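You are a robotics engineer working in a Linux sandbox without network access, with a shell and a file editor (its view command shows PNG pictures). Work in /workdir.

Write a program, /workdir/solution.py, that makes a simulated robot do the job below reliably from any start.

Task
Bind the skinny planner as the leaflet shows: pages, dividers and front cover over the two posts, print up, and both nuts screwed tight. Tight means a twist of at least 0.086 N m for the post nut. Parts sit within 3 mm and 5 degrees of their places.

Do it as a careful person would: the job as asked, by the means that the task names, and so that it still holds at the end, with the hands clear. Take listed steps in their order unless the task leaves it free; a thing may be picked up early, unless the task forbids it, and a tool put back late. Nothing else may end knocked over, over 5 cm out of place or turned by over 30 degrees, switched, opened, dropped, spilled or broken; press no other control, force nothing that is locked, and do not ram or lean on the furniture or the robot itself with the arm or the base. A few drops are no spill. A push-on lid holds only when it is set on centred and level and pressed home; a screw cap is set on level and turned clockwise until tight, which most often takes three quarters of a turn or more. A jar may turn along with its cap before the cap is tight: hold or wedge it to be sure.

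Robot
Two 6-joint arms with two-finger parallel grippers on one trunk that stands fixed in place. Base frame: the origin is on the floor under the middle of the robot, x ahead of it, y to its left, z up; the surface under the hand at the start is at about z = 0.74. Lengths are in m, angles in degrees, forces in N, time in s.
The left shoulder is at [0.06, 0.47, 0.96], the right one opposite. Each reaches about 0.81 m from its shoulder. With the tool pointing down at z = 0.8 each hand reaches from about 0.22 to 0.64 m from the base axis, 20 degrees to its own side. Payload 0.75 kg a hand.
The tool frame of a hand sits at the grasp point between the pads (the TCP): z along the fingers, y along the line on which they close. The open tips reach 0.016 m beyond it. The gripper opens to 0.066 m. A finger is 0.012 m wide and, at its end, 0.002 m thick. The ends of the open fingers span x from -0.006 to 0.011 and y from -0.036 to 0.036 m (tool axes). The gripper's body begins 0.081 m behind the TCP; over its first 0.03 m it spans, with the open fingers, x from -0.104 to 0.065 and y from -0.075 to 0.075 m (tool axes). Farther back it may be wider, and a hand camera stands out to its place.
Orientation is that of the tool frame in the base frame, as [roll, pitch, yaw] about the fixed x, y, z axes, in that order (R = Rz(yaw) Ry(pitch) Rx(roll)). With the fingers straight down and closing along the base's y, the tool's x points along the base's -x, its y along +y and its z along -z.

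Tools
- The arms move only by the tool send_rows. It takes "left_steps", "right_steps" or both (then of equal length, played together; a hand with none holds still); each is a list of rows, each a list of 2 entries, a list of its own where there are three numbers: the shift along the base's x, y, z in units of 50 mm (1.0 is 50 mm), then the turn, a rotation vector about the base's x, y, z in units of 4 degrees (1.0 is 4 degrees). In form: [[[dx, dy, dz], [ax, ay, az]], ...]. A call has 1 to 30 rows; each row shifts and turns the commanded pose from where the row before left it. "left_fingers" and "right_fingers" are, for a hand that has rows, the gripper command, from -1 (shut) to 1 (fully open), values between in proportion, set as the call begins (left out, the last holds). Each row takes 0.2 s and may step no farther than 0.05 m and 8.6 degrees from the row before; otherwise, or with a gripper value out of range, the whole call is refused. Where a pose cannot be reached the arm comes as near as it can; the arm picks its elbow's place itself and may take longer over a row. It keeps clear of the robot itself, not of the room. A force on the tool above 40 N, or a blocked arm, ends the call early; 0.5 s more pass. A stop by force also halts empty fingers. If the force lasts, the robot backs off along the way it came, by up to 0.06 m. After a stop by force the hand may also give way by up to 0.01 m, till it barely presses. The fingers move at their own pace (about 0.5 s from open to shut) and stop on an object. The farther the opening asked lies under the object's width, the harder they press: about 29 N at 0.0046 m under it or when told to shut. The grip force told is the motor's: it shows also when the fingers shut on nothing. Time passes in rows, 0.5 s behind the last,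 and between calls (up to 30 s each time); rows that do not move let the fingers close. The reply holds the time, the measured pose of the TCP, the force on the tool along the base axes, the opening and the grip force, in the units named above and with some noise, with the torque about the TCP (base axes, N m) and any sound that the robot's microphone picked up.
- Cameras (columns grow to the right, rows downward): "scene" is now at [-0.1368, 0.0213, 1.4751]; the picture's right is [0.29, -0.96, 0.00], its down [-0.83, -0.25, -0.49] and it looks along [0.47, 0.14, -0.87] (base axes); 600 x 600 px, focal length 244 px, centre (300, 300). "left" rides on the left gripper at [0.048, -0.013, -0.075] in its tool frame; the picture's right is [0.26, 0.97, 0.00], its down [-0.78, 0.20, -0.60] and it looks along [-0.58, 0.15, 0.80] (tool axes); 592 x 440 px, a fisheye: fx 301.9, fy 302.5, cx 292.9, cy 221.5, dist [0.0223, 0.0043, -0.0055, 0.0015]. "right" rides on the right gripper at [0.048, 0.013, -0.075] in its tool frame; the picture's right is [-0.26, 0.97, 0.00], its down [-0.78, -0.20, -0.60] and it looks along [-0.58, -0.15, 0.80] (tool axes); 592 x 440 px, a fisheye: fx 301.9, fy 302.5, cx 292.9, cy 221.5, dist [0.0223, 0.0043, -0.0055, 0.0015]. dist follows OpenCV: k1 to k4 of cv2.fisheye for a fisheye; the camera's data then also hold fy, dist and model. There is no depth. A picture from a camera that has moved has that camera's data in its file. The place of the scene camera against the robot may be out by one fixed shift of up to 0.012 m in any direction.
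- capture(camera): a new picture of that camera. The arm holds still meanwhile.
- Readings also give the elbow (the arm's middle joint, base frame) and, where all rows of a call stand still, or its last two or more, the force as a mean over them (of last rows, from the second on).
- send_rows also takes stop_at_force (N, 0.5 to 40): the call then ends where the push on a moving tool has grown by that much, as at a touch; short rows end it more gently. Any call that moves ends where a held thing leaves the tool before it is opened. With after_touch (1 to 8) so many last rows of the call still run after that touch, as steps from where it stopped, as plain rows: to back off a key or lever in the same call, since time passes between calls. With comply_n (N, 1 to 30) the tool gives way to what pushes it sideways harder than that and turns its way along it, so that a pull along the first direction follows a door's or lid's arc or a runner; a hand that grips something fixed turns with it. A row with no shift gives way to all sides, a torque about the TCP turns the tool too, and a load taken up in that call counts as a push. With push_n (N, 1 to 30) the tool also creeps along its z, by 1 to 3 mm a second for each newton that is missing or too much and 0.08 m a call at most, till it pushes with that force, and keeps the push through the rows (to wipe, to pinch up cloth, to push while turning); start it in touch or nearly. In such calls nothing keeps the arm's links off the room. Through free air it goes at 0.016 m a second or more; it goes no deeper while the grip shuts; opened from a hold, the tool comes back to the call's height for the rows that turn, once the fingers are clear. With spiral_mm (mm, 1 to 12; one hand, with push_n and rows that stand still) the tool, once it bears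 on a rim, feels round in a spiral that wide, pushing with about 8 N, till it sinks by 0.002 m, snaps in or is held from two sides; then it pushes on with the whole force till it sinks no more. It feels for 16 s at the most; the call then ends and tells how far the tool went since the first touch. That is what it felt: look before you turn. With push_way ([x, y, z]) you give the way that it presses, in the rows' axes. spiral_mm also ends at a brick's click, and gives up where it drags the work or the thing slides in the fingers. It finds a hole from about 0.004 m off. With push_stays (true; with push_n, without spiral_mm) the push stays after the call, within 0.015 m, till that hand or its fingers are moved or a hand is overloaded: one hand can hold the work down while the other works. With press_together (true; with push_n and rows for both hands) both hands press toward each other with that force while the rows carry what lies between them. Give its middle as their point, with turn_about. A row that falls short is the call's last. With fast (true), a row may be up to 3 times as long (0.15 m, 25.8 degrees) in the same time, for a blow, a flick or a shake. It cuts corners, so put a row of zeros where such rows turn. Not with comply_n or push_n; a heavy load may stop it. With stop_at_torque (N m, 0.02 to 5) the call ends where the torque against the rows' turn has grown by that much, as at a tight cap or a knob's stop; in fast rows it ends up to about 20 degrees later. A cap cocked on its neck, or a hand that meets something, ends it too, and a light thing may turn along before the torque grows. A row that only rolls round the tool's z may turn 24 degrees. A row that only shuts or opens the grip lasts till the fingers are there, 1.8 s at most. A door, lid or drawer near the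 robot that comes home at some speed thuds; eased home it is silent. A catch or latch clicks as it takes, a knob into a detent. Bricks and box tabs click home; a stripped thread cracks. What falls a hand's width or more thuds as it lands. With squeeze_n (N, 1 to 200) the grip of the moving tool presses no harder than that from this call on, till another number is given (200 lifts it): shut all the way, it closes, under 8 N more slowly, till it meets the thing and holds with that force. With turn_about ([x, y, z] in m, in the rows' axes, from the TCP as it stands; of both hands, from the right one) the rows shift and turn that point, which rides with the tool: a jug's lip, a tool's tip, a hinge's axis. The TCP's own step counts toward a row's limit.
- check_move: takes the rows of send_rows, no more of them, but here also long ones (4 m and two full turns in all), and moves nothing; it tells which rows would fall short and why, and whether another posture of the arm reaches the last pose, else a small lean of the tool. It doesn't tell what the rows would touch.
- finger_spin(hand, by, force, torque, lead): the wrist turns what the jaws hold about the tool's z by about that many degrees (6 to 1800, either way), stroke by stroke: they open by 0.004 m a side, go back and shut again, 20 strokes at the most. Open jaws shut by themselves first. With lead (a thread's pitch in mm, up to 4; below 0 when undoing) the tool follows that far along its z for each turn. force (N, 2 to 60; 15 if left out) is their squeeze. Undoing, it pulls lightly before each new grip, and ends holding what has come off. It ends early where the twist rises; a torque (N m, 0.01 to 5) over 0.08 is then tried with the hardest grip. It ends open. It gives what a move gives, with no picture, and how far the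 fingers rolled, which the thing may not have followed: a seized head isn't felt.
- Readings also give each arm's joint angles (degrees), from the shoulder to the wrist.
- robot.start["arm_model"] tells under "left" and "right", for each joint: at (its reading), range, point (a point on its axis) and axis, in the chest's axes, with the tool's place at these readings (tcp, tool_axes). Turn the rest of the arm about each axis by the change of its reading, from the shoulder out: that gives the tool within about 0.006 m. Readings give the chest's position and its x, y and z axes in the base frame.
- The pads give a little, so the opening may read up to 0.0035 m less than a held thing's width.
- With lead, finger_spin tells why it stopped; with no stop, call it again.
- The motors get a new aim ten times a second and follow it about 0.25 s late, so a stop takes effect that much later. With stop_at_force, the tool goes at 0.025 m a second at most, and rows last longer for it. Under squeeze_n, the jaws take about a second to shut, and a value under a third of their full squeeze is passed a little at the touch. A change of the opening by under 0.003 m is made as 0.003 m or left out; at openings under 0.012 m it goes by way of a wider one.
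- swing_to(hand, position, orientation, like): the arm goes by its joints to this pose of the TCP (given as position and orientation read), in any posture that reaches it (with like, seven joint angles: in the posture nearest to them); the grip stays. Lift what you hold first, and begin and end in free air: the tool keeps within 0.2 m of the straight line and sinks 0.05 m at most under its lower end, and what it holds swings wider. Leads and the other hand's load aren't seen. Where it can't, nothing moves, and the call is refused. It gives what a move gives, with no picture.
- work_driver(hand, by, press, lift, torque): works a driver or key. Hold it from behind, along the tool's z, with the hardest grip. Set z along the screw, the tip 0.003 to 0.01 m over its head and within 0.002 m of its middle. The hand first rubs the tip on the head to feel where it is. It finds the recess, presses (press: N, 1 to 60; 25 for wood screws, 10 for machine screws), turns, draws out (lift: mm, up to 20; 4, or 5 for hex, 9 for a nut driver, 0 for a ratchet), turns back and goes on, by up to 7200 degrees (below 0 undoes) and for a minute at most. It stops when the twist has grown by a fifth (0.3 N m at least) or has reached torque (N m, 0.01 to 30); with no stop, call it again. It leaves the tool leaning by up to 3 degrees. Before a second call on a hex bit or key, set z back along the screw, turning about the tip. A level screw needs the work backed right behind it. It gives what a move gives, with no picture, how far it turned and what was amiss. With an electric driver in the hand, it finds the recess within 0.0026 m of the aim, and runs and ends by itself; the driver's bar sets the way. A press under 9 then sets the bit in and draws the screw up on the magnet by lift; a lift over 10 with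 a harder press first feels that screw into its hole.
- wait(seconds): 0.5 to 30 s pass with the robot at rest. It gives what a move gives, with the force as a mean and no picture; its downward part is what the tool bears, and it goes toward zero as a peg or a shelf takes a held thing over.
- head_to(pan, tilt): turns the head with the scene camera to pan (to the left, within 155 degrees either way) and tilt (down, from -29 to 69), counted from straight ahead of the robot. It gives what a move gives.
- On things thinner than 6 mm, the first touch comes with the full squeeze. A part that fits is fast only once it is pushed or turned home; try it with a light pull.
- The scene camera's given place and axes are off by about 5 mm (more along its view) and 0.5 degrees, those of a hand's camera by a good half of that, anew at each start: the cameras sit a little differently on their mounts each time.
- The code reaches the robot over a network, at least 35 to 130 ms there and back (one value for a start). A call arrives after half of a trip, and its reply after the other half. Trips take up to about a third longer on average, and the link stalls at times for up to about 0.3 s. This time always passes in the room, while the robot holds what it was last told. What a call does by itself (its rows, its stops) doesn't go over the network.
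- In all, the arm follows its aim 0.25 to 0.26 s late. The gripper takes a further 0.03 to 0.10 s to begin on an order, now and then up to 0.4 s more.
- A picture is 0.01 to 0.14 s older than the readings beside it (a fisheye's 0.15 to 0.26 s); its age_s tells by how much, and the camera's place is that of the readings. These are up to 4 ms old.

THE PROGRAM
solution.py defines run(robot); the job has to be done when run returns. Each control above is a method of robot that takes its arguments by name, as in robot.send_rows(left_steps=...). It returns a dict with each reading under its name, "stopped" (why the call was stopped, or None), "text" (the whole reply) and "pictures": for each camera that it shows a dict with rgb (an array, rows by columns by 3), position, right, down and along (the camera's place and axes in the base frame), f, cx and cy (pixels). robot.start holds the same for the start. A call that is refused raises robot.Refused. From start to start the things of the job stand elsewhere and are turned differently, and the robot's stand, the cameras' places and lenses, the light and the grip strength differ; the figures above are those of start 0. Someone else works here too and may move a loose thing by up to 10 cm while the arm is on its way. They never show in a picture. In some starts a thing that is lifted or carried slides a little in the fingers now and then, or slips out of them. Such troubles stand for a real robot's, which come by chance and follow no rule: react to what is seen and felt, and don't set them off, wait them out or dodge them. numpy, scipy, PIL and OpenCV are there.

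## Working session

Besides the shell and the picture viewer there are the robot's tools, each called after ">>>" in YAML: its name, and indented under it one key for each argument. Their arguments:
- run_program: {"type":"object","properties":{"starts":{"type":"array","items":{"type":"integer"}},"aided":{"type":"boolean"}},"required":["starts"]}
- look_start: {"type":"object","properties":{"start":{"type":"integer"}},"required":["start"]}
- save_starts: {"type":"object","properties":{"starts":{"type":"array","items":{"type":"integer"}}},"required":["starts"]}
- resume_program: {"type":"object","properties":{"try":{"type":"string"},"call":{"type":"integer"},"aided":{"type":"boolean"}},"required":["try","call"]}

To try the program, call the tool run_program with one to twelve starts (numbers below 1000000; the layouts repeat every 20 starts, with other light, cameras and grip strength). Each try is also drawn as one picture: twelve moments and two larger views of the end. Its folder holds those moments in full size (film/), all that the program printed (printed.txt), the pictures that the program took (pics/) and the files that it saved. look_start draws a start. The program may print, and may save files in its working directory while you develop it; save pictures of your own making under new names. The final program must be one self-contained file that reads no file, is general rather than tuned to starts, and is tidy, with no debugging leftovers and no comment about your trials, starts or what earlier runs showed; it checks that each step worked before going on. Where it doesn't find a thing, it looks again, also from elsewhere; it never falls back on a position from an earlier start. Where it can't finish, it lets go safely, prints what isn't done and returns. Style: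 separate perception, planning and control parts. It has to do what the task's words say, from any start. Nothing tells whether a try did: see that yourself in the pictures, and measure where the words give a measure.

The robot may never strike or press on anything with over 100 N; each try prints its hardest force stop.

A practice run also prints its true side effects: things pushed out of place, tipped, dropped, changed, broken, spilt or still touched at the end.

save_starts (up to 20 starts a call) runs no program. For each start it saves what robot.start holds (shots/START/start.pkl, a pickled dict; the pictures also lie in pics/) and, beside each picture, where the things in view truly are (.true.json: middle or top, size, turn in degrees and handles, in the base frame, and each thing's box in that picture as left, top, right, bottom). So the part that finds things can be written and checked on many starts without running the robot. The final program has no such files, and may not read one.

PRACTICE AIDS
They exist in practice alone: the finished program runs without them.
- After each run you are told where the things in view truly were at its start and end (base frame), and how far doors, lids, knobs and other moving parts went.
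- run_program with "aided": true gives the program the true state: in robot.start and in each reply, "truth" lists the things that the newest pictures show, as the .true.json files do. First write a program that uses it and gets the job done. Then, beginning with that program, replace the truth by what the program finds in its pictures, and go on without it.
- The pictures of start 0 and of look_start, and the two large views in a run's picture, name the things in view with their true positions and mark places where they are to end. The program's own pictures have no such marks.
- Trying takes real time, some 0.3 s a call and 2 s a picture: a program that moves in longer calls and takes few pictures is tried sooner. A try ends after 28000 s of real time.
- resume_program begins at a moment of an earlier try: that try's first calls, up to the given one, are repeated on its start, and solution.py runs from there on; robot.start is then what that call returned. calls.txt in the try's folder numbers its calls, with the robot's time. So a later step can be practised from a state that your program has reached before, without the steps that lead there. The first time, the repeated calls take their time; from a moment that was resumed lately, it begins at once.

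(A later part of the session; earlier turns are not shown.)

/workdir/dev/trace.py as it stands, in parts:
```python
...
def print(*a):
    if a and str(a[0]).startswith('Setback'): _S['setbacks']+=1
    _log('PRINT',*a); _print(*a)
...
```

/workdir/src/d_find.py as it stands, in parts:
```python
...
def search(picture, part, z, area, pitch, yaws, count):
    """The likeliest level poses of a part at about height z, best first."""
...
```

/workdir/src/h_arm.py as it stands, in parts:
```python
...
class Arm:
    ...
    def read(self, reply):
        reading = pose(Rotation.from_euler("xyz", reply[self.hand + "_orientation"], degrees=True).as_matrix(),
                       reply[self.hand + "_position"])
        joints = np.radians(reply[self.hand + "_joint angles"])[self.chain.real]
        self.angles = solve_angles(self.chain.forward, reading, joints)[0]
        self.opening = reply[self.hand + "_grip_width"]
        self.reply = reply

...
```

```bash
cd /workdir && cat src/b_edges.py src/c_fit.py src/d_find.py
```

```text
# ======================================================================================
# The parts and the gripper
# ======================================================================================

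# An edge is a row of numbers: a point on it, its direction, the way out of the area that it
# bounds, whether that area is the brighter (1) or the darker side (-1), and the wall under it.
POINT, ALONG, OUTWARD, POLARITY, WALL = slice(0, 3), slice(3, 6), slice(6, 9), 9, 10


def line_edges(start, end, outward, polarity=0, wall=0.0, trim=1.5, pitch=1.5):
    """Edges along a line that is given in millimetres."""
    start, end = np.array(start, float), np.array(end, float)
    length = np.linalg.norm(end - start)
    along = (end - start) / length
    places = np.linspace(trim, length - trim, max(2, int((length - 2 * trim) / pitch) + 1))
    return np.array([[*(start + along * s) * MM, *along, *outward, polarity, wall] for s in places])


def outline_edges(corners, **options):
    """Edges round a flat polygon whose corners (millimetres) run counter-clockwise."""
    corners = np.c_[corners, np.zeros(len(corners))]
    return np.vstack([line_edges(a, b, np.cross(unit(b - a), [0, 0, 1]), **options)
                      for a, b in zip(corners, np.roll(corners, -1, 0))
                      if np.linalg.norm(b - a) > 4])


def circle_edges(x, y, radius, polarity=0, count=16, wall=0.0):
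    """Edges round a flat circle that is given in millimetres."""
    return np.array([[(x + radius * np.cos(a)) * MM, (y + radius * np.sin(a)) * MM, 0,
                      -np.sin(a), np.cos(a), 0, np.cos(a), np.sin(a), 0, polarity, wall]
                     for a in (np.arange(count) + 0.5) * 2 * np.pi / count])


def box(x0, x1, y0, y1):
    return [(x0, y0), (x1, y0), (x1, y1), (x0, y1)]


TABLE_Z, TRAY_FLOOR_Z, TRAY_RIM_Z, RAIL_Z, POST_TOP_Z = 0.740, 0.746, 0.750, 0.758, 0.775
POSTS = np.array([[-36.0, 18.4, 0], [36.0, 18.4, 0]]) * MM
HOLE_RADIUS = 3.2 * MM
SHEET = box(-58.5, 58.5, -28, 28)

BLACK, CREAM, WHITE = (22, 21, 23), (205, 188, 152), (215, 200, 178)
TRAY_COLOUR, TABLE_COLOUR = (64, 64, 63), (184, 164, 126)


@dataclass(eq=False)
class Part:
    """A part as seen from above: coloured patches to search for and edges to measure by."""
    name: str
    thickness: float
    patches: list
    edges: np.ndarray
    length: float = 117 * MM
    width: float = 56 * MM

    @property
    def colour(self):
        return self.patches[0][1]

    @cached_property
    def footprint(self):
        """A grid of points over the sheet and its tab."""
        outlines = [np.float32(patch) for patch, _ in self.patches]
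        grid = [(x, y) for x in np.arange(-58.5, 70, 3) for y in np.linspace(-28, 28, 19)]
        inside = [p for p in grid if any(cv2.pointPolygonTest(o, p, False) >= 0 for o in outlines)]
        return np.c_[inside, np.zeros(len(inside))] * MM

    def underside(self, place):
        """The corners of the part's lower face."""
        corners = box(-self.length / 2, self.length / 2, -self.width / 2, self.width / 2)
        return carry(place, np.c_[corners, [-self.thickness] * 4])


def rim_edges(thickness, polarity=0):
    return outline_edges(SHEET, polarity=polarity, wall=thickness, trim=4, pitch=2)


def hole_edges():
    return np.vstack([circle_edges(x, y, HOLE_RADIUS / MM, polarity=-1) for x, y, _ in POSTS / MM])


def page_block(name, colour):
    return Part(name, 5 * MM, [(SHEET, colour)], np.vstack([rim_edges(5 * MM), hole_edges()]))


def divider(name, colour, tab_y):
    tab = [(58.5, tab_y - 12), (69.5, tab_y - 10), (69.5, tab_y + 10), (58.5, tab_y + 12)]
    rim = rim_edges(3 * MM)
    rim = rim[(rim[:, 0] < 58 * MM) | (np.abs(rim[:, 1] - tab_y * MM) > 14 * MM)]
    dots = [circle_edges(-48.73 + 19.9 * (column + row % 2 / 2), 8.75 - 6.31 * row, 1.95, 1, 6)
            for row in range(6) for column in range(5 - row % 2)]
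    return Part(name, 3 * MM, [(SHEET, colour), (tab, colour)], np.vstack([rim, hole_edges(), *dots]))


def printed_cover(name, patches, colour):
    edges = [rim_edges(3 * MM, polarity=-1)] + [outline_edges(p, polarity=1) for p in patches]
    return Part(name, 3 * MM, [(SHEET, BLACK)] + [(p, colour) for p in patches], np.vstack(edges))


STRIPES = [(-47.07, -38.3), (-30.05, -21.27), (-12.89, -5.58), (22.31, 30.05), (38.3, 47.07)]
BACK_COVER = printed_cover("back cover", [box(-55.9, 55.9, -26.25, 12.25)], CREAM)
LEAFLET_ORDER = [
    page_block("note pages", (145, 168, 186)),
    divider("teal divider", (40, 140, 112), -13),
    page_block("week pages", WHITE),
    divider("orange divider", (215, 112, 34), 13),
    page_block("month pages", (212, 140, 146)),
    printed_cover("front cover", [box(*stripe, -26.25, 12.15) for stripe in STRIPES], WHITE),
]

NUT = Part("nut", 10 * MM, [], circle_edges(0, 0, 7.3, count=60, wall=10 * MM), 14.6 * MM, 14.6 * MM)
NUT_BORE = circle_edges(0, 0, 2.75, polarity=-1)
THREAD_PITCH, THREAD_TURNS = 0.7 * MM, 6

# A tray's frame is turned like the sheets in its slots. Its floor, rims and rails are boxes,
# given by their middle, length and width in millimetres and by the height of their top.
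TRAY_EDGES = outline_edges(box(-136, 136, -126, 126), polarity=-1, trim=5, pitch=5)
TRAY_SIDE = 130 * MM
TRAY_SLOTS = [shift(15 * MM, y * MM) for y in (-86, 0, 86)]
TRAY_BOXES = ([(0, 0, 280, 260, TRAY_FLOOR_Z)]
              + [(x, 0, 4, 260, TRAY_RIM_Z) for x in (-138, 138)]
              + [(0, y, 280, 4, TRAY_RIM_Z) for y in (-128, 128)]
              + [(x, 0, 9, 234, RAIL_Z) for x in (-25, 55)])


def post_edges(post, eye):
    """The outline of a post's chamfered top as seen from `eye`, in a frame level with that top."""
    radius, top_radius, chamfer = 2.55, 1.6, 1.8
    away = (post - eye)[:2] / eye[2]
    bearing = np.arctan2(away[1], away[0])
    edges = []
    for angle in bearing + np.linspace(-80, 80, 13) * DEG:
        out = np.array([np.cos(angle), np.sin(angle), 0])
        shoulder_shows = radius - chamfer * (away @ out[:2]) > top_radius
        point = out * radius - [0, 0, chamfer] if shoulder_shows else out * top_radius
        edges.append([*(post + point * MM), -out[1], out[0], 0, *out, 0, 0])
    for angle in bearing + np.array([-90, 90]) * DEG:
        out = np.array([np.cos(angle), np.sin(angle), 0])
        edges += [[*(post + (out * radius - [0, 0, depth]) * MM), 0, 0, 1, *out, 0, 0]
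                  for depth in np.linspace(chamfer, 7, 6)]
    return np.array(edges)


DOWN = pose(np.diag([-1.0, 1.0, -1.0]))
TIP_DEPTH = 16 * MM
FULL_OPENING = 66 * MM
HAND_BODY = np.c_[box(-104, 65, -75, 75), [-81] * 4] * MM
# The outline of a finger's end, in millimetres in the tool frame, from its pad outwards.
FINGER_INNER = [(-15.75, 3.87, -24), (-1.57, 0, 16), (7.6, 0, 16)]
FINGER_OUTER = [(8.2, 2.19, 16), (12.3, 10.54, -4)]


def finger_corners(opening, side):
    return (np.array(FINGER_INNER + FINGER_OUTER) + [0, opening / MM / 2, 0]) * [1, side, 1]


def finger_ends(opening):
    """The corners of both fingers' ends, in the tool frame."""
    return np.vstack([finger_corners(opening, side)[1:4] for side in (1, -1)]) * MM


def finger_edges(opening):
    edges = []
    for side in (1, -1):
        up_inside, far, near, outside, up_outside = finger_corners(opening, side)
        edges += [line_edges(far, near, (0, -side, 0), -1, trim=1, pitch=0.7),
                  line_edges(far, up_inside, (-1, 0, 0), -1, trim=3),
                  line_edges(outside, up_outside, (1, 0, 0), -1, trim=2, pitch=1)]
    return np.vstack(edges)


# ======================================================================================
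# Perception
# ======================================================================================

class Picture:
    """An image with its lens and the camera's pose."""

    def __init__(self, data, gains=1.0):
        self.image = cv2.GaussianBlur(np.float32(np.asarray(data["rgb"]) * gains), (0, 0), 0.5)
        self.focal = np.array([data["f"], data.get("fy", data["f"])])
        self.centre = np.array([data["cx"], data["cy"]])
        self.fisheye = np.array(data["dist"]) if data.get("model") == "fisheye" else None
        axes = np.array([data["right"], data["down"], data["along"]]).T
        self.pose = pose(nearest_rotation(axes), data["position"])
        self.free = np.ones(self.image.shape[:2], np.uint8)

    def project(self, points):
        """The pixels of points that are given in the camera's own frame."""
        if self.fisheye is None:
            return points[..., :2] / np.maximum(points[..., 2:], 1e-6) * self.focal + self.centre
        radius = np.maximum(np.hypot(points[..., 0], points[..., 1]), 1e-12)
        angle = np.arctan2(radius, points[..., 2])
        bent = angle * np.polyval(np.r_[self.fisheye[::-1], 1], angle ** 2)
        return points[..., :2] * (bent / radius)[..., None] * self.focal + self.centre

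    def sample(self, pixels, method=cv2.INTER_CUBIC):
        pixels = np.clip(pixels, -50, 2000).astype(np.float32)
        return cv2.remap(self.image, pixels[..., 0], pixels[..., 1], method)

    def shows(self, pixels):
        """Which of these pixels lie in the picture and aren't hidden by the hand."""
        column, row = np.moveaxis(np.round(np.clip(pixels, -50, 2000)).astype(int), -1, 0)
        rows, columns = self.free.shape
        inside = (column > 2) & (row > 2) & (column < columns - 3) & (row < rows - 3)
        return inside & (self.free[row.clip(0, rows - 1), column.clip(0, columns - 1)] > 0)

    def pixels_of(self, points):
        return self.project(carry(inverse(self.pose), points))

    def hide(self, polygon):
        polygons = [np.round(polygon).astype(np.int32)]
        cv2.fillPoly(self.free, polygons, 0)
        cv2.polylines(self.free, polygons, True, 0, 7)


@dataclass
class Fit:
    """Where a set of edges lies, and which share of them the picture bears out."""
    place: np.ndarray
    in_camera: np.ndarray
    support: float
    information: np.ndarray


def edge_points(edges, in_camera):
    """The edges' points as the camera sees them: a wall that faces it ends at its foot."""
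    points = edges[:, POINT].copy()
    eye = inverse(in_camera)[:3, 3]
    points[:, 2] -= edges[:, WALL] * (((eye - points) * edges[:, OUTWARD]).sum(1) > 0)
    return points


def seek_edges(picture, points, edges, in_camera, reach):
    """Looks across each edge, within `reach` pixels, for the nearest clear step in colour."""
    def direction(vectors):
        return unit(picture.project(carry(in_camera, points + 0.1 * MM * vectors)) - pixels)

    pixels = picture.project(carry(in_camera, points))
    along = direction(edges[:, ALONG])
    across = along[:, ::-1] * [1, -1]
    across *= np.sign((direction(edges[:, OUTWARD]) * across).sum(1))[:, None]
    offsets = np.arange(-reach - 1.5, reach + 1.51, 0.25)
    line = pixels[:, None] + across[:, None] * offsets[None, :, None]
    profile = sum(picture.sample(line + side * along[:, None]) for side in (-0.8, 0, 0.8)) / 3
    fall = profile[:, :-8] - profile[:, 8:]
    offsets = offsets[4:-4]
    polarity = np.sign(fall.sum(2))
    strength = np.linalg.norm(fall, axis=2) * (polarity * edges[:, POLARITY, None] >= 0)
    rows = np.arange(len(edges))
    best = (strength * np.exp(-0.5 * (offsets / (0.8 * reach)) ** 2)).argmax(1)
    for _ in range(4):
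        best = best.clip(2, len(offsets) - 3)
        best += np.stack([strength[rows, best + k] for k in (-1, 0, 1)]).argmax(0) - 1
    best = best.clip(2, len(offsets) - 3)
    before, peak, after = (strength[rows, best + k] for k in (-2, 0, 2))
    fraction = np.clip(0.5 * (before - after) / np.minimum(before - 2 * peak + after, -1e-6), -1, 1)
    found = pixels + across * (offsets[best] + 0.5 * fraction)[:, None]
    visible = picture.shows(pixels)
    clear = visible & (peak > 10) & (peak >= before) & (peak >= after)
    return found, across, polarity[rows, best], clear, visible


def fit_edges(picture, edges, place, spread, reaches):
    """Moves `place` (by about `spread` at most) till the edges lie on those in the picture.

    A seventh unknown is how far bright areas bloom into dark ones.
    """
    guess = inverse(picture.pose) @ place
    prior = np.diag(np.r_[spread, 0.3] ** -2.0)
    state = np.zeros(7)
    for reach in reaches:
        in_camera = guess @ nudge(state)
        points = edge_points(edges, in_camera)
        found, across, polarity, clear, visible = seek_edges(picture, points, edges, in_camera, reach)
        if clear.sum() < 8:
            return Fit(place, guess, 0.0, np.zeros((6, 6)))

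        def misses(x):
            pixels = picture.project(carry(guess @ nudge(x), points[clear]))
            return ((pixels - found[clear]) * across[clear]).sum(1) + x[6] * polarity[clear]

        miss, slope = jacobian(misses, state, [1e-5] * 3 + [1e-4] * 3 + [1e-3])
        step = np.zeros(7)
        for scale in reach / np.array([1, 2, 3, 5, 6]):
            weight = 0.25 / scale ** 2 / (1 + ((miss + slope @ step) / scale) ** 2) ** 2
            normal = (slope.T * weight) @ slope
            step = -np.linalg.solve(normal + prior, (slope.T * weight) @ miss + prior @ state)
        state = state + step
    support = (np.abs(miss + slope @ step) < 0.7).sum() / max(visible.sum(), len(edges) / 2)
    return Fit(place @ nudge(state), guess @ nudge(state), support, normal[:6, :6])


def best_fit(picture, edges, places, spread, reaches):
    fits = [fit_edges(picture, edges, place, spread, reaches) for place in places]
    return max(fits, key=lambda fit: fit.support)


def hide_fingers(picture, mount, opening):
    """Marks the two wedges of a hand camera's picture that its fingers fill."""
    for side in (1, -1):
        wedge = picture.project(carry(inverse(mount), finger_corners(opening, side) * MM))
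        wedge[0] += 900 * unit(wedge[0] - wedge[1])
        wedge[-1] += 900 * unit(wedge[-1] - wedge[-2])
        picture.hide(wedge)


def hide_part(picture, part, place):
    """Marks what a part in the hand covers."""
    corners = part.underside(place)
    corners = np.vstack([corners, corners + part.thickness * place[:3, 2]])
    shares = np.linspace(0, 1, 8)[:, None, None]
    points = (corners + shares * (np.roll(corners, 1, 0) - corners)).reshape(-1, 3)
    picture.hide(cv2.convexHull(picture.pixels_of(points).astype(np.float32))[:, 0])


def fit_mount(picture, tool, opening):
    """The camera's pose in the tool frame, from where the fingers' ends appear; or None."""
    offsets = [np.zeros(3), *(2.2 * MM * np.vstack([np.eye(3), -np.eye(3)]))]
    fit = best_fit(picture, finger_edges(opening), [tool @ shift(*offset) for offset in offsets],
                   [2 * MM] * 3 + [1e-4] * 3, (9, 6, 4, 2))
    return inverse(fit.in_camera) if fit.support > 0.8 else None


def contrast_features(image):
    """Brightness and two hues as logarithms, so that exposure and colour cast only add to them."""
    red, green, blue = np.moveaxis(np.log(np.maximum(np.asarray(image, np.float32), 0) + 25), -1, 0)
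    return np.stack([(red + green + blue) / 3, 2 * (red - green), 2 * (blue - green)], -1)


def top_view(picture, z, area, pitch):
    """The picture laid on a level plane; rows run along the base's x, columns along its y."""
    x0, x1, y0, y1 = area
    x, y = np.meshgrid(np.arange(x0, x1, pitch), np.arange(y0, y1, pitch), indexing="ij")
    pixels = picture.pixels_of(np.stack([x, y, np.full_like(x, z)], -1))
    return picture.sample(pixels, cv2.INTER_LINEAR), picture.shows(pixels)


def drawn(part, yaw, pitch, ground, margin=10 * MM):
    """The part on a plain ground as a top view would show it, and the area that counts."""
    fine = 3
    reach = max(np.linalg.norm(patch, axis=1).max() for patch, _ in part.patches) * MM + margin
    half = int(reach / pitch) + 1
    size = (2 * half + 1) * fine
    image = np.full((size, size, 3), ground, np.float32)
    area = np.zeros((size, size), np.float32)
    for patch, colour in part.patches:
        corners = np.array(patch) * MM @ turn([0, 0, yaw])[:2, :2].T / pitch * fine + (size - 1) / 2
        polygon = [np.round(corners[:, ::-1]).astype(np.int32)]
        cv2.fillPoly(image, polygon, colour)
        cv2.fillPoly(area, polygon, 1)
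        cv2.polylines(area, polygon, True, 1, int(2 * margin / pitch * fine))
    image, area = (cv2.resize(a, None, fx=1 / fine, fy=1 / fine, interpolation=cv2.INTER_AREA)
                   for a in (image, area))
    return contrast_features(cv2.GaussianBlur(image, (0, 0), 0.8)), area


def peaks(scores, area, pitch, spacing, count):
    """The highest points of a top view's scores, as (row, column, x, y), best first."""
    scores = scores.astype(np.float32)
    for _ in range(count):
        row, column = np.unravel_index(scores.argmax(), scores.shape)
        yield row, column, area[0] + row * pitch, area[2] + column * pitch
        cv2.circle(scores, (int(column), int(row)), int(spacing / pitch), -9, -1)


def under(values, kernel):
    return cv2.filter2D(values, -1, kernel, borderType=cv2.BORDER_CONSTANT)


def search(picture, part, z, area, pitch, yaws, count):
    """The likeliest level poses of a part at about height z, best first."""
    image, shown = top_view(picture, z, area, pitch)
    shown = shown.astype(np.float32)
    view = contrast_features(cv2.GaussianBlur(image, (0, 0), 0.6)) * shown[..., None]
    energy = (view ** 2).sum(2)
    best, best_yaw = np.full(shown.shape, -1.0), np.zeros(shown.shape)
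    for yaw in yaws:
        drawings = [drawn(part, yaw, pitch, ground) for ground in (TRAY_COLOUR, TABLE_COLOUR)]
        weight = drawings[0][1]
        seen = under(shown, weight) + 1e-3
        means = np.stack([under(view[..., k], weight) / seen for k in range(3)], -1)
        spread = np.maximum(under(energy, weight) - seen * (means ** 2).sum(2), 0)
        for drawing, _ in drawings:
            drawing = drawing - np.average(drawing.reshape(-1, 3), 0, weight.ravel())
            kernel = drawing * weight[..., None]
            overlap = sum(under(view[..., k], kernel[..., k]) - means[..., k] * under(shown, kernel[..., k])
                          for k in range(3))
            own = (kernel * drawing).sum()
            likeness = overlap / np.sqrt(own * (spread + 0.1 * own))
            best_yaw[likeness > best] = yaw
            best = np.maximum(best, likeness)
    return [flat_pose(x, y, z, best_yaw[row, column])
            for row, column, x, y in peaks(best, area, pitch, part.width / 2, count)]
```

```bash
cd /workdir && cat > dev/nuts.py <<'EOF'
"""nuts.py RUN : compact table of the nut stage"""
import sys,re
L=open('/workdir/runs/%s/trace.txt'%sys.argv[1]).read().split('\n')
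on=False; st={}; row=None
def T(l):
    d={}
    for m in re.finditer(r'(\w+)\((-?\d+),(-?\d+),(-?\d+)\|(-?\d+),t(\d+)\)',l):
        d.setdefault(m.group(1),[]).append(tuple(map(int,m.groups()[1:])))
    return d
hold=''
for l in L:
    if '> fit_nut' in l: on=True
    if not on or len(l)<20: continue
    t,c,p=l.split()[:3]; b=' '.join(l.split()[3:])
    if b.startswith('TRUE'):
        d=T(b); s=''
        if 'backcove' in d: st['b']=d['backcove'][0]
        bb=st.get('b',(0,0,0,0,0))
        for k in d:
            if 'tray' in k or 'leaf' in k: s+=' %s%s'%(k,d[k][0][:2]+d[k][0][3:4])
        if row or 'backcove' in d or s:
            n=' '.join('n(%d,%d,%d|%d t%d)'%(*x[:3],(x[3]-bb[3])%360,x[4]) for x in d.get('postnut',[]) if x[2]>760 or x[4]>5)
            print(row or t+' '+p,'b(%d,%d|%d)'%(bb[0],bb[1],bb[3]),n,s); row=None
    elif b.startswith('= take_hold'):
        m=re.search(r'nut \S* ?(\d+) .*T<(\S+) (\S+) (\S+)\|.*w(\S+) F(\[.*?\])',b)
        hold='P%s(%s %s %s) w%s F%s'%m.groups() if m else b
    elif b.startswith('= turn_nut'):
        m=re.search(r'turn_nut (\S+) (\S+) (\S+) -> \[(\S+), (\w+)\] Tz (\S+)',b)
        row='%s %s %s %3d/%3d %s Tz%s'%(t,p,hold.replace(', ',' '),float(m.group(4))*57.3,float(m.group(1))*57.3,'STOP' if m.group(5)=='True' else '    ',m.group(6))
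    elif re.match(r'> fit_nut|PRINT|NOTE|= sight_nut_on|= screw_down|> screw_down|> slide_home|= set_on',b):
        print(t,p,re.sub(r'\|-?0\.0 -?0\.0 ','|',b)[:120])
EOF
for s in 205 207; do echo == $s; python dev/nuts.py 018_start$s; done
```

```text
== 205
688.6 p111 > fit_nut 0
724.8 p115 b(371,112|-12)  
752.5 p118 PRINT Setback: the fingers didn't close on the nut.
757.2 p118 > fit_nut 0
895.7 p145 = set_on left T<350.1 143.1 793.1|84.7> -> None err [-1.5 1. -3.5 0.5 0.3 0. ]
895.7 p145 > screw_down T<348.6 144.1 789.1|84.7> 6
902.7 p145 P0(349.0 143.9 789.4) w13.8 F[1.6 -2.0 7.0] 269/269      Tz0.15 b(369,113|-13) n(338,139,776|60 t0) 
915.3 p146 P6(350.5 142.8 788.0) w13.7 F[0.2 0.0 6.5] 268/269      Tz0.15 b(369,114|-14) n(339,141,775|148 t0) 
927.8 p147 P6(349.7 144.5 786.7) w13.7 F[3.4 -2.6 2.8] 269/269      Tz0.17 b(368,114|-15) n(338,141,775|237 t0) 
940.6 p148 P6(349.5 144.0 785.7) w13.5 F[5.6 -6.7 1.5] 269/269      Tz0.10 b(366,115|-16) n(337,142,774|328 t0) 
952.3 p149 P6(348.2 144.8 785.4) w13.5 F[5.4 -5.2 0.5] 269/269      Tz0.14 b(365,113|-16) n(336,141,774|57 t0) 
965.2 p150 P6(348.5 144.3 785.8) w13.5 F[5.3 -5.7 0.1] 269/269      Tz0.13 b(366,113|-18) n(337,141,773|149 t0) 
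977.5 p151 P6(348.9 144.4 786.2) w13.5 F[0.0 -0.5 1.7] 269/269      Tz0.08 b(363,112|-18) n(334,141,772|239 t0) 
990.3 p152 P6(348.5 143.4 787.4) w13.5 F[1.9 -2.8 2.5]  89/ 90      Tz0.20 b(367,112|-19) n(339,141,772|150 t0) 
1003.2 p153 P6(348.5 145.5 787.6) w13.5 F[4.8 -5.5 3.7]  89/ 90      Tz0.08 b(367,112|-19) n(339,141,772|60 t0) 
1014.8 p154 P6(349.5 145.2 788.7) w13.5 F[0.2 0.2 2.9]  90/ 90      Tz0.09 b(368,112|-19) n(340,141,772|330 t0) 
1022.5 p155 P6(349.4 145.1 788.7) w13.5 F[0.4 2.4 7.1]  21/ 90 STOP Tz-0.17 b(368,112|-19) n(340,141,772|316 t0) 
1031.4 p156 P6(349.8 144.8 788.3) w13.7 F[1.6 -0.5 9.5]  45/ 90 STOP Tz-0.17 b(371,113|-19) n(343,143,772|308 t0) 
1040.8 p157 P6(349.9 144.3 788.5) w13.7 F[-1.9 1.3 9.5]  55/ 90 STOP Tz-0.22 b(373,114|-17) n(344,142,772|308 t0) 
1050.8 p158 P6(349.9 145.0 788.8) w13.7 F[-1.3 2.9 9.7]  64/ 90 STOP Tz-0.17 b(386,118|-19) n(358,147,772|308 t0) 
1055.4 p159 PRINT Setback: the fingers didn't close on the nut on its post.
1060.0 p159 > fit_nut 0
1063.8 p161 = sight_nut_on_post <368.5 153.1 777.4|87.4> -> <368.7 153.2 780.2|87.4>
1072.9 p161 > screw_down T<368.7 153.2 790.2|87.4> 3.929
1075.8 p161 NOTE send_rows stopped in row 3 (left hand): the held thing left the tool; the commanded pose is now the measured one
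1075.8 p161 PRINT Setback: the turning of the nut was cut short (stopped in row 3 (left hand): the held thing left the tool; the com
1080.3 p161 > fit_nut 0
1083.7 p162 b(444,197|53) n(407,180,772|308 t0) 
1093.3 p164 = sight_nut_on_post <417.3 186.1 776.9|94.6> -> None
1127.6 p168 b(379,112|-13) n(347,138,772|309 t0) 
1197.2 p189 PRINT Setback: the nut can't be found or reached.
1197.2 p189 > fit_nut 0
1203.7 p190 = sight_nut_on_post <357.9 143.6 777.5|85.5> -> <357.9 143.7 779.7|85.5>
1216.3 p190 > screw_down T<357.9 143.7 789.7|85.5> 3.214
1222.6 p190 P0(357.3 145.5 789.5) w13.8 F[-2.6 2.3 6.5] 270/269      Tz0.14 b(301,128|188) n(339,115,772|303 t0)  covetray(400, -106, 0)
1229.2 p191 PRINT Setback: the fingers didn't close on the nut on its post.
1233.5 p191 > fit_nut 0
1237.6 p193 = sight_nut_on_post <348.9 121.9 777.7|82.8> -> <349.6 121.4 779.5|82.8>
1246.1 p195 PRINT Setback: the left arm can't reach [0.4 0.1 1. ].
1246.1 p195 > fit_nut 0
1254.1 p197 = sight_nut_on_post <348.4 121.4 778.1|82.7> -> None
1300.2 p204 b(345,75|-10) n(313,99,772|303 t0) 
1370.8 p227 PRINT Setback: the nut can't be found or reached.
1370.8 p227 > fit_nut 0
1370.8 p227 PRINT ABORTED by dev cap
== 207
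312.0 p76 > fit_nut 0
336.9 p81 b(334,208|-14)  
365.2 p85 = set_on left T<306.9 233.4 792.6|90.0> -> None err [-1.5 0.3 -1.1 0.1 0.4 0.4]
376.1 p87 = set_on left T<308.1 232.6 792.8|90.1> -> None err [-1.6 -0.6 -1.4 0. 0.5 -0.1]
391.8 p89 = set_on left T<307.8 232.6 793.0|90.0> -> None err [-1.5 1.1 -3.9 0.2 0.3 0.4]
391.8 p89 > screw_down T<306.3 233.7 789.0|90.0> 6
397.9 p89 P0(306.3 234.0 788.6) w13.6 F[1.0 -2.0 2.3] 269/269      Tz0.19 b(331,210|-16) n(302,238,776|326 t0) 
410.8 p90 P6(307.7 233.1 788.7) w13.4 F[2.2 -1.4 1.2] 269/269      Tz0.21 b(329,208|-19) n(301,237,775|60 t0) 
422.8 p91 P6(307.8 233.9 788.0) w13.4 F[3.6 -0.6 5.0] 269/269      Tz0.20 b(329,208|-21) n(302,238,775|154 t0) 
435.5 p92 P6(307.6 234.6 788.0) w13.4 F[3.2 -0.8 4.5] 269/269      Tz0.19 b(330,207|-20) n(303,236,774|244 t0) 
448.0 p93 P6(307.2 233.4 787.6) w13.6 F[3.0 -2.5 3.9] 269/269      Tz0.18 b(329,208|-20) n(302,238,774|334 t0) 
458.0 p94 P6(306.0 234.2 787.3) w13.4 F[-1.3 0.6 3.9] 269/269      Tz0.14 b(328,207|-20) n(300,237,773|65 t0) 
469.5 p95 P6(305.7 234.3 787.4) w13.4 F[-1.0 0.0 2.7] 269/269      Tz0.08 b(329,207|-20) n(302,237,772|155 t0) 
482.4 p96 P6(306.4 233.9 787.4) w13.6 F[0.3 -0.5 3.8]  89/ 90      Tz0.19 b(329,207|-20) n(302,237,772|66 t0) 
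494.7 p97 P6(305.8 233.9 787.4) w13.6 F[2.8 -1.2 5.8]  89/ 90      Tz0.21 b(329,207|-20) n(302,237,772|336 t0) 
507.6 p98 P6(306.1 234.0 787.4) w13.4 F[1.5 -0.9 5.0]  89/ 90      Tz0.24 b(331,207|-20) n(303,237,772|246 t0) 
514.4 p99 P6(306.8 233.0 787.6) w13.4 F[3.9 -3.3 5.2]  16/ 90 STOP Tz-0.27 b(330,207|-20) n(302,237,772|230 t0) 
522.6 p100 P6(307.4 234.5 787.3) w13.8 F[1.2 2.5 7.9]  38/ 90 STOP Tz-0.28 b(331,207|-21) n(303,237,772|215 t0) 
527.9 p101 P6(307.0 234.8 787.0) w13.6 F[-0.6 1.5 6.0]   5/ 90 STOP Tz-0.11 b(331,208|-18) n(303,237,772|214 t0) 
530.2 p102 = screw_down -> True
536.1 p104 = sight_nut_on_post <307.4 233.8 776.4|90.3> -> <307.6 234.0 776.6|90.3>
536.1 p104 > fit_nut 1
571.2 p108 b(327,205|166) n(358,179,772|214 t0) 
611.9 p112 = set_on left T<291.7 191.1 794.0|83.7> -> None err [-1.2 1.9 -4.4 0.5 0.2 -0.2]
611.9 p112 > screw_down T<290.5 193.0 790.0|83.7> 6
619.6 p112 P0(290.4 193.2 789.2) w13.7 F[2.5 -4.4 4.0] 268/269      Tz0.12 b(323,204|168) n(355,178,772|214 t0) n(284,194,776|239 t0) 
633.1 p113 P6(293.1 193.5 787.3) w13.8 F[4.7 -5.0 1.9] 267/269      Tz0.18 b(328,204|163) n(357,176,772|214 t0) n(288,197,775|333 t0) 
642.6 p114 P6(292.0 193.9 786.9) w13.6 F[4.2 -4.1 0.2] 268/269      Tz0.10 b(323,204|164) n(353,176,772|214 t0) n(284,197,775|59 t0) 
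655.0 p115 P6(291.6 193.1 787.2) w13.6 F[4.2 -4.4 0.2] 268/269      Tz0.17 b(323,204|163) n(352,176,772|214 t0) n(283,197,774|148 t0) 
667.3 p116 P6(291.1 193.7 787.7) w13.4 F[5.8 -6.1 2.7] 268/269      Tz0.11 b(324,204|163) n(353,176,772|214 t0) n(284,197,773|238 t0) 
678.8 p117 P6(290.2 193.8 787.2) w13.4 F[5.7 -3.9 2.5] 267/269      Tz0.22 b(323,204|163) n(352,176,772|214 t0) n(283,197,773|327 t0) 
690.3 p118 P6(290.0 193.1 787.5) w13.4 F[3.2 -1.8 0.2] 268/269      Tz0.09 b(323,204|163) n(352,176,772|214 t0) n(283,197,772|57 t0) 
704.4 p119 P6(289.7 193.2 787.3) w13.4 F[3.3 -2.5 1.4]  90/ 90      Tz0.19 b(324,204|163) n(353,176,772|214 t0) n(284,198,772|326 t0) 
717.6 p120 P6(290.9 192.4 787.6) w13.4 F[4.2 -2.4 3.0]  91/ 90      Tz0.07 b(326,204|163) n(355,176,772|214 t0) n(286,197,772|236 t0) 
731.7 p121 P6(289.9 193.6 787.5) w13.4 F[3.1 -3.0 6.0]  91/ 90      Tz0.09 b(324,204|163) n(353,176,772|214 t0) n(284,197,772|145 t0) 
740.4 p122 P6(291.0 192.4 787.6) w13.4 F[4.1 -3.0 3.0]  23/ 90 STOP Tz-0.15 b(328,205|162) n(356,177,772|214 t0) n(288,199,772|131 t0) 
749.0 p123 NOTE send_rows stopped in row 10 (left hand): the held thing left the tool; the commanded pose is now the measured one
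749.0 p123 PRINT Setback: the turning of the nut was cut short (stopped in row 10 (left hand): the held thing left the tool; the co
753.6 p123 > fit_nut 1
756.4 p124 b(369,231|157) n(395,200,772|214 t0) n(329,228,772|130 t0) 
759.1 p125 = sight_nut_on_post <333.4 225.3 776.6|92.1> -> <333.4 225.3 776.1|92.1>
787.5 p130 b(336,204|166) n(366,177,772|214 t0) n(297,194,772|131 t0) 
792.7 p133 = sight_nut_on_post <300.7 191.5 776.5|84.8> -> None
907.8 p168 PRINT Setback: the nut can't be found or reached.
907.8 p168 > fit_nut 1
913.9 p169 = sight_nut_on_post <300.7 191.6 776.6|84.8> -> <300.8 191.7 775.6|84.8>
921.2 p169 > screw_down T<300.8 191.7 785.6|84.8> 0
931.8 p169 P0(300.6 194.2 785.0) w13.8 F[-1.7 2.1 6.6]  92/ 90      Tz0.12 b(342,202|163) n(371,174,772|214 t0) n(302,195,772|114 t0) 
939.5 p170 P6(301.7 193.6 786.2) w13.6 F[2.4 -0.8 1.3]  19/ 90 STOP Tz-0.10 b(337,205|166) n(367,178,772|214 t0) n(298,196,772|114 t0) 
948.2 p171 NOTE send_rows stopped in row 12 (left hand): the held thing left the tool; the commanded pose is now the measured one
948.2 p171 PRINT Setback: the turning of the nut was cut short (stopped in row 12 (left hand): the held thing left the tool; the co
952.7 p171 > fit_nut 1
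955.9 p172 b(356,278|230) n(393,294,772|214 t0) n(347,239,772|114 t0) 
958.6 p174 = sight_nut_on_post <352.0 235.4 777.1|95.1> -> None
990.6 p178 b(335,207|167) n(365,181,772|214 t0) n(295,197,772|113 t0) 
1099.7 p214 PRINT Setback: the nut can't be found or reached.
1099.7 p214 > fit_nut 1
1105.8 p216 = sight_nut_on_post <299.6 194.6 776.7|84.9> -> <299.6 194.6 776.0|84.9>
1113.1 p216 > screw_down T<299.6 194.6 786.0|84.9> 0
1116.0 p216 P0(299.5 195.8 785.3) w13.6 F[-1.0 0.6 4.5]  10/ 90 STOP Tz-0.12 b(335,204|160) n(363,175,772|214 t0) n(295,199,772|114 t0)  covetray(373, 28, -5)
1127.0 p217 NOTE send_rows stopped in row 19 (left hand): the held thing left the tool; the commanded pose is now the measured one
1127.0 p217 PRINT Setback: the turning of the nut was cut short (stopped in row 19 (left hand): the held thing left the tool; the co
1131.8 p217 > fit_nut 1
1136.2 p218 b(356,209|169) n(387,184,772|214 t0) n(317,198,772|113 t0) 
1138.5 p221 = sight_nut_on_post <321.4 194.4 776.7|87.4> -> <321.4 194.5 776.7|87.4>
1167.6 p225 b(333,201|167) n(364,175,772|214 t0) n(294,192,772|113 t0) 
1172.4 p227 = sight_nut_on_post <297.7 188.5 776.6|84.1> -> None
1311.4 p263 PRINT Setback: the nut can't be found or reached.
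1311.4 p263 > fit_nut 1
1317.5 p265 = sight_nut_on_post <297.7 188.7 776.7|84.1> -> <297.8 188.8 776.2|84.1>
1327.2 p265 > screw_down T<297.8 188.8 786.2|84.1> 0
1330.5 p265 P0(297.2 190.6 786.0) w13.6 F[-0.1 -0.2 6.0]  13/ 90 STOP Tz-0.12 b(332,201|164) n(362,174,772|214 t0) n(293,193,772|113 t0) 
1342.1 p266 NOTE send_rows stopped in row 16 (left hand): the held thing left the tool; the commanded pose is now the measured one
1342.1 p266 PRINT Setback: the turning of the nut was cut short (stopped in row 16 (left hand): the held thing left the tool; the co
1346.6 p266 > fit_nut 1
1350.5 p267 b(361,210|165) n(391,182,772|214 t0) n(322,201,772|112 t0) 
1353.2 p269 = sight_nut_on_post <326.1 197.6 776.8|88.2> -> <326.2 197.8 777.1|88.2>
1382.2 p274 b(336,200|166) n(366,173,772|214 t0) n(296,191,772|112 t0) 
1387.0 p275 = sight_nut_on_post <300.6 188.0 776.7|84.4> -> None
1497.7 p302 PRINT Setback: the nut can't be found or reached.
1497.7 p302 PRINT ABORTED by dev cap
```

```bash
cd /workdir && for s in 209 210; do echo == $s; python dev/nuts.py 018_start$s | cut -c1-170; done
```

```text
== 209
466.7 p85 > fit_nut 0
491.1 p90 b(353,154|-7)  
491.1 p91 PRINT Setback: the planner didn't get to where it was slid.
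491.1 p91 > fit_nut 0
516.5 p96 b(338,153|-9)  
571.2 p100 = set_on left T<304.1 180.1 792.9|85.2> -> None err [-1.2 2.1 -3.7 0.5 0.4 -0.1]
571.2 p100 > screw_down T<302.9 182.2 788.9|85.2> 6
578.8 p100 P0(303.0 182.3 789.0) w13.6 F[0.4 -1.7 5.7] 270/269      Tz0.14 b(336,156|-10) n(304,181,776|169 t0) 
591.4 p101 P6(303.5 182.2 788.5) w13.6 F[1.3 -0.1 5.9] 270/269      Tz0.07 b(336,155|-11) n(304,180,775|261 t0) 
603.2 p102 P6(304.1 182.3 788.5) w13.6 F[-1.9 2.7 3.1] 270/269      Tz0.06 b(336,155|-12) n(305,181,775|352 t0) 
615.4 p103 P6(304.0 181.9 788.2) w13.6 F[-1.7 2.1 5.9] 269/269      Tz0.15 b(335,154|-12) n(304,180,774|82 t0) 
628.2 p104 P6(303.0 182.6 787.7) w13.6 F[3.6 -3.2 6.2] 269/269      Tz0.20 b(334,154|-13) n(303,180,774|173 t0) 
640.4 p105 P6(302.8 182.4 787.3) w13.6 F[-0.2 1.5 4.9] 269/269      Tz0.18 b(334,152|-13) n(303,178,773|263 t0) 
651.2 p106 P6(302.1 181.7 787.2) w13.6 F[-0.2 0.3 3.8] 269/269      Tz0.15 b(335,152|-13) n(304,178,772|353 t0) 
664.6 p107 P6(302.8 181.9 786.9) w13.6 F[0.9 -0.7 5.6]  89/ 90      Tz0.17 b(335,151|-14) n(305,178,772|264 t0) 
676.0 p108 P6(302.9 181.6 787.1) w13.6 F[1.1 -1.9 4.0]  89/ 90      Tz0.08 b(335,151|-13) n(304,178,772|174 t0) 
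689.9 p109 P6(303.1 181.6 786.9) w13.6 F[-1.4 2.4 4.2]  89/ 90      Tz0.23 b(335,152|-14) n(304,179,772|85 t0) 
696.4 p110 P6(302.8 182.5 786.7) w13.6 F[-1.8 3.5 4.4]  12/ 90 STOP Tz-0.21 b(335,152|-14) n(305,178,772|74 t0) 
707.8 p111 P6(302.0 183.5 786.7) w14.0 F[-0.6 2.2 2.4]  89/ 90 STOP Tz-0.17 b(339,153|-18) n(310,181,772|64 t0) 
715.8 p112 P6(303.7 183.5 787.9) w13.6 F[0.4 0.1 8.0]  28/ 90 STOP Tz-0.14 b(335,152|-16) n(306,180,772|64 t0) 
718.3 p113 = screw_down -> True
725.3 p117 = sight_nut_on_post <303.3 183.6 777.2|85.4> -> <304.2 184.2 777.5|85.4>
725.3 p117 > fit_nut 1
751.0 p122 b(433,288|-8) n(401,311,772|63 t0) 
778.3 p126 PRINT Setback: the nut isn't in the fingers as it was taken.
794.1 p126 > fit_nut 1
876.6 p136 = set_on left T<468.7 307.2 793.2|113.3> -> None err [-2.6 1.3 -5.1 0.3 0.5 0.2]
876.6 p136 > screw_down T<466.2 308.5 789.2|113.3> 6
881.6 p136 P0(467.4 308.1 787.8) w14.0 F[9.0 -3.3 6.7] 269/269      Tz0.16 b(430,289|-7) n(468,302,776|84 t0) 
893.3 p137 P6(466.9 310.7 785.3) w14.0 F[6.6 -0.7 -0.3] 269/269      Tz0.13 b(429,289|-6) n(467,304,775|170 t0) 
906.1 p138 P6(465.9 309.4 784.9) w13.6 F[7.8 -1.9 2.3] 269/269      Tz0.11 b(428,289|-7) n(466,303,775|259 t0) 
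918.0 p139 P6(465.9 309.6 785.5) w13.6 F[9.6 -2.4 -0.3] 269/269      Tz0.13 b(429,287|-8) n(467,301,774|347 t0) 
927.9 p140 P6(466.8 309.1 785.9) w13.6 F[7.1 -1.9 3.3] 268/269      Tz0.14 b(430,288|-7) n(468,302,773|78 t0) 
940.3 p141 P6(466.0 309.0 787.7) w13.6 F[1.8 0.4 0.3] 269/269      Tz0.18 b(428,288|-8) n(467,301,773|168 t0) 
952.7 p142 P6(466.0 308.6 786.5) w13.6 F[7.3 -1.7 1.8] 269/269      Tz0.13 b(429,289|-7) n(467,302,772|256 t0) 
966.6 p143 P6(466.4 308.2 786.2) w13.6 F[8.1 -3.8 0.1]  91/ 90      Tz0.10 b(430,287|-9) n(468,300,772|167 t0) 
979.6 p144 P6(465.4 309.0 787.2) w13.6 F[0.4 0.6 0.3]  91/ 90      Tz0.14 b(429,285|-11) n(468,296,772|77 t0) 
992.6 p145 P6(465.4 309.2 788.0) w13.6 F[0.1 0.8 1.5]  91/ 90      Tz0.17 b(430,281|-15) n(470,289,772|349 t0) 
997.6 p146 PRINT Setback: the fingers didn't close on the nut on its post.
1001.8 p146 > fit_nut 1
1003.1 p147 b(436,278|-18) n(408,307,772|64 t0) n(476,284,772|349 t0) 
1005.7 p150 = sight_nut_on_post <473.0 291.4 776.4|111.6> -> <473.7 291.3 774.4|111.6>
1042.5 p150 > screw_down T<473.7 291.3 784.4|111.6> 0
1052.3 p150 P0(472.1 291.9 784.9) w13.8 F[-1.6 0.7 9.3]  92/ 90      Tz0.14 b(434,279|-21) n(407,309,772|64 t0) n(475,283,772|338 t0) 
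1062.0 p151 P6(473.4 293.6 783.8) w14.0 F[6.9 -1.3 -0.4]  63/ 90 STOP Tz-0.18 b(434,278|-29) n(474,276,772|336 t0)  pagetray(376, 463, 0)
1066.6 p152 PRINT Setback: the fingers didn't close on the nut on its post.
1070.8 p152 > fit_nut 1
1072.3 p153 b(453,258|-46) n(441,296,772|64 t0) n(491,244,772|336 t0) 
1074.9 p155 = sight_nut_on_post <487.9 251.8 776.2|107.9> -> <488.6 251.3 774.2|107.9>
1101.0 p159 b(427,292|-8) n(394,315,772|64 t0) n(466,305,772|337 t0) 
1106.5 p161 = sight_nut_on_post <461.6 312.3 776.5|113.5> -> <462.4 312.4 774.5|113.5>
1132.8 p161 > screw_down T<462.4 312.4 784.5|113.5> 0
1136.8 p161 P0(460.3 314.2 784.3) w14.0 F[-5.3 1.9 6.4]  18/ 90 STOP Tz-0.07 b(428,294|-10) n(395,318,772|64 t0) n(466,306,772|337 t0) 
1147.4 p162 NOTE send_rows stopped in row 17 (left hand): the held thing left the tool; the commanded pose is now the measured one
1147.4 p162 PRINT Setback: the turning of the nut was cut short (stopped in row 17 (left hand): the held thing left the tool; the co
1151.8 p162 > fit_nut 1
1156.0 p163 b(364,273|-25) n(339,305,772|64 t0) n(404,275,772|336 t0)  pagetray(375, 468, 0)
1158.7 p166 = sight_nut_on_post <400.9 280.6 776.9|105.9> -> <401.7 280.6 774.9|105.9>
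1183.5 p171 b(430,298|-8) n(397,321,772|64 t0) n(469,311,772|335 t0) 
1189.2 p174 = sight_nut_on_post <464.8 317.8 776.5|114.4> -> <465.6 318.0 775.2|114.4>
1215.6 p174 > screw_down T<465.6 318.0 785.2|114.4> 0
1219.2 p174 P0(463.1 318.0 784.7) w14.0 F[-7.5 2.5 9.3]  15/ 90 STOP Tz-0.16 b(429,300|-9) n(397,324,772|64 t0) n(468,312,772|335 t0) 
1225.6 p175 P6(465.1 318.0 784.0) w14.0 F[4.9 -2.5 3.0]  22/ 90 STOP Tz-0.12 b(428,303|-13) n(397,329,772|64 t0) n(467,313,772|335 t0)  pagetray(376, 475, 0)
1228.0 p176 = screw_down -> True
1233.6 p178 = sight_nut_on_post <462.8 320.0 776.5|114.5> -> <463.4 320.2 774.8|114.5>
1233.6 p178 > slide_home
1255.8 p181 b(376,183|-27) n(352,215,772|64 t0) n(416,183,772|335 t0) 
1259.3 p182 PRINT The planner is bound and both nuts are tight.
== 210
518.1 p98 > fit_nut 0
547.1 p102 b(314,-7|-2)  
577.6 p106 = set_on left T<281.0 9.2 794.2|71.0> -> None err [-1. 0.8 -2.7 0.2 0.2 0.1]
577.6 p106 > screw_down T<280.0 10.0 790.2|71.0> 6
583.4 p106 P0(280.5 11.3 788.9) w14.0 F[-0.9 2.5 7.2] 269/269      Tz0.15 b(313,-6|-2) n(278,14,776|157 t0) 
594.6 p107 P6(281.3 9.9 789.2) w14.0 F[1.7 -4.2 6.3] 269/269      Tz0.11 b(314,-7|-2) n(279,13,775|248 t0) 
606.2 p108 P6(282.4 10.4 788.8) w14.0 F[1.9 -1.4 6.7] 269/269      Tz0.16 b(315,-8|-2) n(280,12,775|338 t0) 
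619.2 p109 P6(281.7 10.3 789.0) w14.0 F[1.0 -0.5 7.8] 269/269      Tz0.17 b(314,-8|-2) n(279,12,774|68 t0) 
632.4 p110 P6(281.3 9.1 788.6) w14.0 F[2.3 -5.8 8.1] 269/269      Tz0.18 b(313,-9|-2) n(278,11,774|158 t0) 
645.6 p111 P6(281.0 9.4 787.9) w14.0 F[-2.7 6.6 5.8] 269/269      Tz0.14 b(313,-8|-3) n(278,12,773|249 t0) 
657.0 p112 P6(281.0 9.9 787.6) w14.0 F[0.7 -1.3 8.1] 269/269      Tz0.15 b(313,-8|-3) n(278,12,772|340 t0) 
671.2 p113 P6(280.7 8.9 787.8) w14.0 F[-1.4 5.6 6.5]  89/ 90      Tz0.15 b(313,-10|-3) n(278,11,772|250 t0) 
685.0 p114 P6(280.4 10.1 787.6) w14.0 F[-0.8 3.6 7.0]  89/ 90      Tz0.15 b(312,-10|-3) n(277,11,772|161 t0) 
697.3 p115 P6(279.6 10.5 787.9) w14.0 F[-0.3 0.2 9.7]  89/ 90      Tz0.14 b(311,-9|-3) n(276,11,772|81 t0) 
709.8 p116 P6(280.0 9.0 788.1) w13.7 F[0.5 0.5 7.3]  79/ 90 STOP Tz-0.10 b(314,-11|-6) n(280,11,772|60 t0) 
722.3 p117 P6(281.0 9.9 789.0) w13.7 F[0.7 -1.8 11.2]  91/ 90      Tz0.09 b(311,-10|-7) n(277,13,772|57 t0) 
732.8 p118 P6(280.8 11.9 787.5) w13.7 F[-1.3 5.5 8.7]  74/ 90 STOP Tz-0.17 b(313,-10|-7) n(280,13,772|55 t0) 
745.6 p119 P6(280.8 10.8 788.9) w13.7 F[-1.1 2.5 9.0]  84/ 90 STOP Tz-0.15 b(314,-9|-8) n(281,15,772|47 t0) 
756.4 p120 P6(281.1 10.8 789.0) w14.0 F[0.7 0.8 11.9]  65/ 90 STOP Tz-0.12 b(314,-9|-6) n(280,13,772|47 t0) 
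759.5 p121 = screw_down -> False
766.0 p123 = sight_nut_on_post <281.9 11.8 777.0|71.0> -> <282.4 11.9 775.0|71.0>
766.0 p123 PRINT Setback: the nut doesn't sit tight on its post.
766.0 p123 > fit_nut 0
767.6 p124 = sight_nut_on_post <282.0 11.8 777.1|71.0> -> <282.5 11.8 775.1|71.0>
773.7 p124 > screw_down T<282.5 11.8 785.1|71.0> 0
783.9 p124 P0(281.4 13.4 783.7) w14.0 F[0.3 -3.4 9.9]  91/ 90      Tz0.18 b(312,-7|-7) n(279,16,772|317 t0) 
795.6 p125 P6(284.0 13.7 787.3) w14.0 F[2.9 -3.6 6.3]  80/ 90 STOP Tz-0.16 b(318,-8|-10) n(285,16,772|318 t0) 
805.8 p126 P6(284.3 11.7 789.4) w14.0 F[1.9 -3.7 11.1]  65/ 90 STOP Tz-0.10 b(317,-9|-8) n(283,14,772|318 t0) 
816.3 p127 P6(282.7 12.5 788.8) w14.0 F[0.2 0.7 11.2]  66/ 90 STOP Tz-0.10 b(316,-10|-9) n(283,14,772|318 t0) 
829.3 p128 P6(282.5 13.3 788.8) w14.0 F[-2.7 7.3 10.0]  84/ 90 STOP Tz-0.08 b(315,-11|-11) n(283,14,772|318 t0) 
832.3 p129 = screw_down -> False
838.5 p130 = sight_nut_on_post <284.1 11.5 777.0|71.2> -> None
838.5 p130 PRINT Setback: the nut doesn't sit tight on its post.
838.5 p130 > fit_nut 0
840.1 p131 = sight_nut_on_post <284.3 11.5 777.1|71.2> -> <285.6 11.8 778.6|71.2>
848.5 p131 > screw_down T<285.6 11.8 788.6|71.2> 2.143
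853.3 p131 NOTE send_rows stopped in row 6 (left hand): the held thing left the tool; the commanded pose is now the measured one
853.3 p131 PRINT Setback: the turning of the nut was cut short (stopped in row 6 (left hand): the held thing left the tool; the com
857.8 p131 > fit_nut 0
863.5 p132 b(320,-24|-5) n(285,-2,772|318 t0)  covetray(393, -185, 6)
868.2 p134 = sight_nut_on_post <287.0 -4.6 777.1|70.7> -> <288.3 -4.1 779.1|70.7>
882.4 p134 > screw_down T<288.3 -4.1 789.1|70.7> 2.857
887.1 p134 NOTE send_rows stopped in row 5 (left hand): the held thing left the tool; the commanded pose is now the measured one
887.1 p134 PRINT Setback: the turning of the nut was cut short (stopped in row 5 (left hand): the held thing left the tool; the com
891.4 p134 > fit_nut 0
896.5 p135 b(335,-35|6) n(297,-21,772|318 t0)  covetray(394, -188, 6)
898.9 p136 = sight_nut_on_post <298.8 -23.5 777.1|71.0> -> <300.0 -23.0 779.6|71.0>
928.9 p141 b(322,-24|-1) n(286,-4,772|318 t0)  covetray(395, -192, 7)
933.0 p142 = sight_nut_on_post <287.8 -7.0 777.0|70.7> -> <288.8 -6.7 779.0|70.7>
939.6 p142 > screw_down T<288.8 -6.7 789.0|70.7> 2.857
945.2 p142 P0(287.9 -3.7 788.6) w13.7 F[-1.8 2.3 10.0] 206/269 STOP Tz-0.13 b(317,-26|-10) n(285,-2,772|190 t0) 
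953.6 p143 NOTE send_rows stopped in row 4 (left hand): the held thing left the tool; the commanded pose is now the measured one
953.6 p143 PRINT Setback: the turning of the nut was cut short (stopped in row 4 (left hand): the held thing left the tool; the com
957.7 p143 > fit_nut 0
959.5 p144 b(340,2|-6) n(306,24,772|193 t0) 
962.1 p147 = sight_nut_on_post <308.0 21.1 776.8|74.1> -> <309.2 21.7 778.8|74.1>
983.7 p149 b(321,-24|-2) n(285,-4,772|193 t0) 
987.9 p152 = sight_nut_on_post <286.9 -6.4 777.0|70.6> -> <288.0 -6.0 777.5|70.6>
1000.4 p152 > screw_down T<288.0 -6.0 787.5|70.6> 0.7143
1009.8 p152 P0(288.0 -5.7 786.8) w14.0 F[4.6 -9.5 8.0]  91/ 90      Tz0.15 b(314,-27|-10) n(281,-2,771|184 t0) 
1022.6 p153 P6(288.6 -5.2 784.2) w13.7 F[5.2 -11.6 3.1]  90/ 90 STOP Tz0.01 b(305,-35|-20) n(278,-5,772|183 t0)  covetray(395, -206, 8)
1033.1 p154 P6(287.5 -7.5 788.8) w14.0 F[1.1 -6.2 11.1]  75/ 90 STOP Tz-0.11 b(309,-36|-19) n(281,-6,772|187 t0) 
1039.7 p155 P6(289.7 -5.7 789.4) w13.7 F[-1.1 3.6 10.7]  12/ 90 STOP Tz-0.16 b(314,-38|-17) n(285,-9,772|186 t0) 
1042.9 p156 = screw_down -> True
1051.0 p158 = sight_nut_on_post <286.8 -11.4 777.0|70.4> -> <287.3 -11.3 779.2|70.4>
1051.0 p158 > fit_nut 1
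1078.4 p161 b(319,-24|178) n(355,-43,772|187 t0) 
1261.2 p206 PRINT Setback: the nut can't be found or reached.
1261.2 p206 > fit_nut 1
1449.7 p247 PRINT Setback: the nut can't be found or reached.
1449.7 p247 > fit_nut 1
1449.7 p247 PRINT ABORTED by dev cap
```

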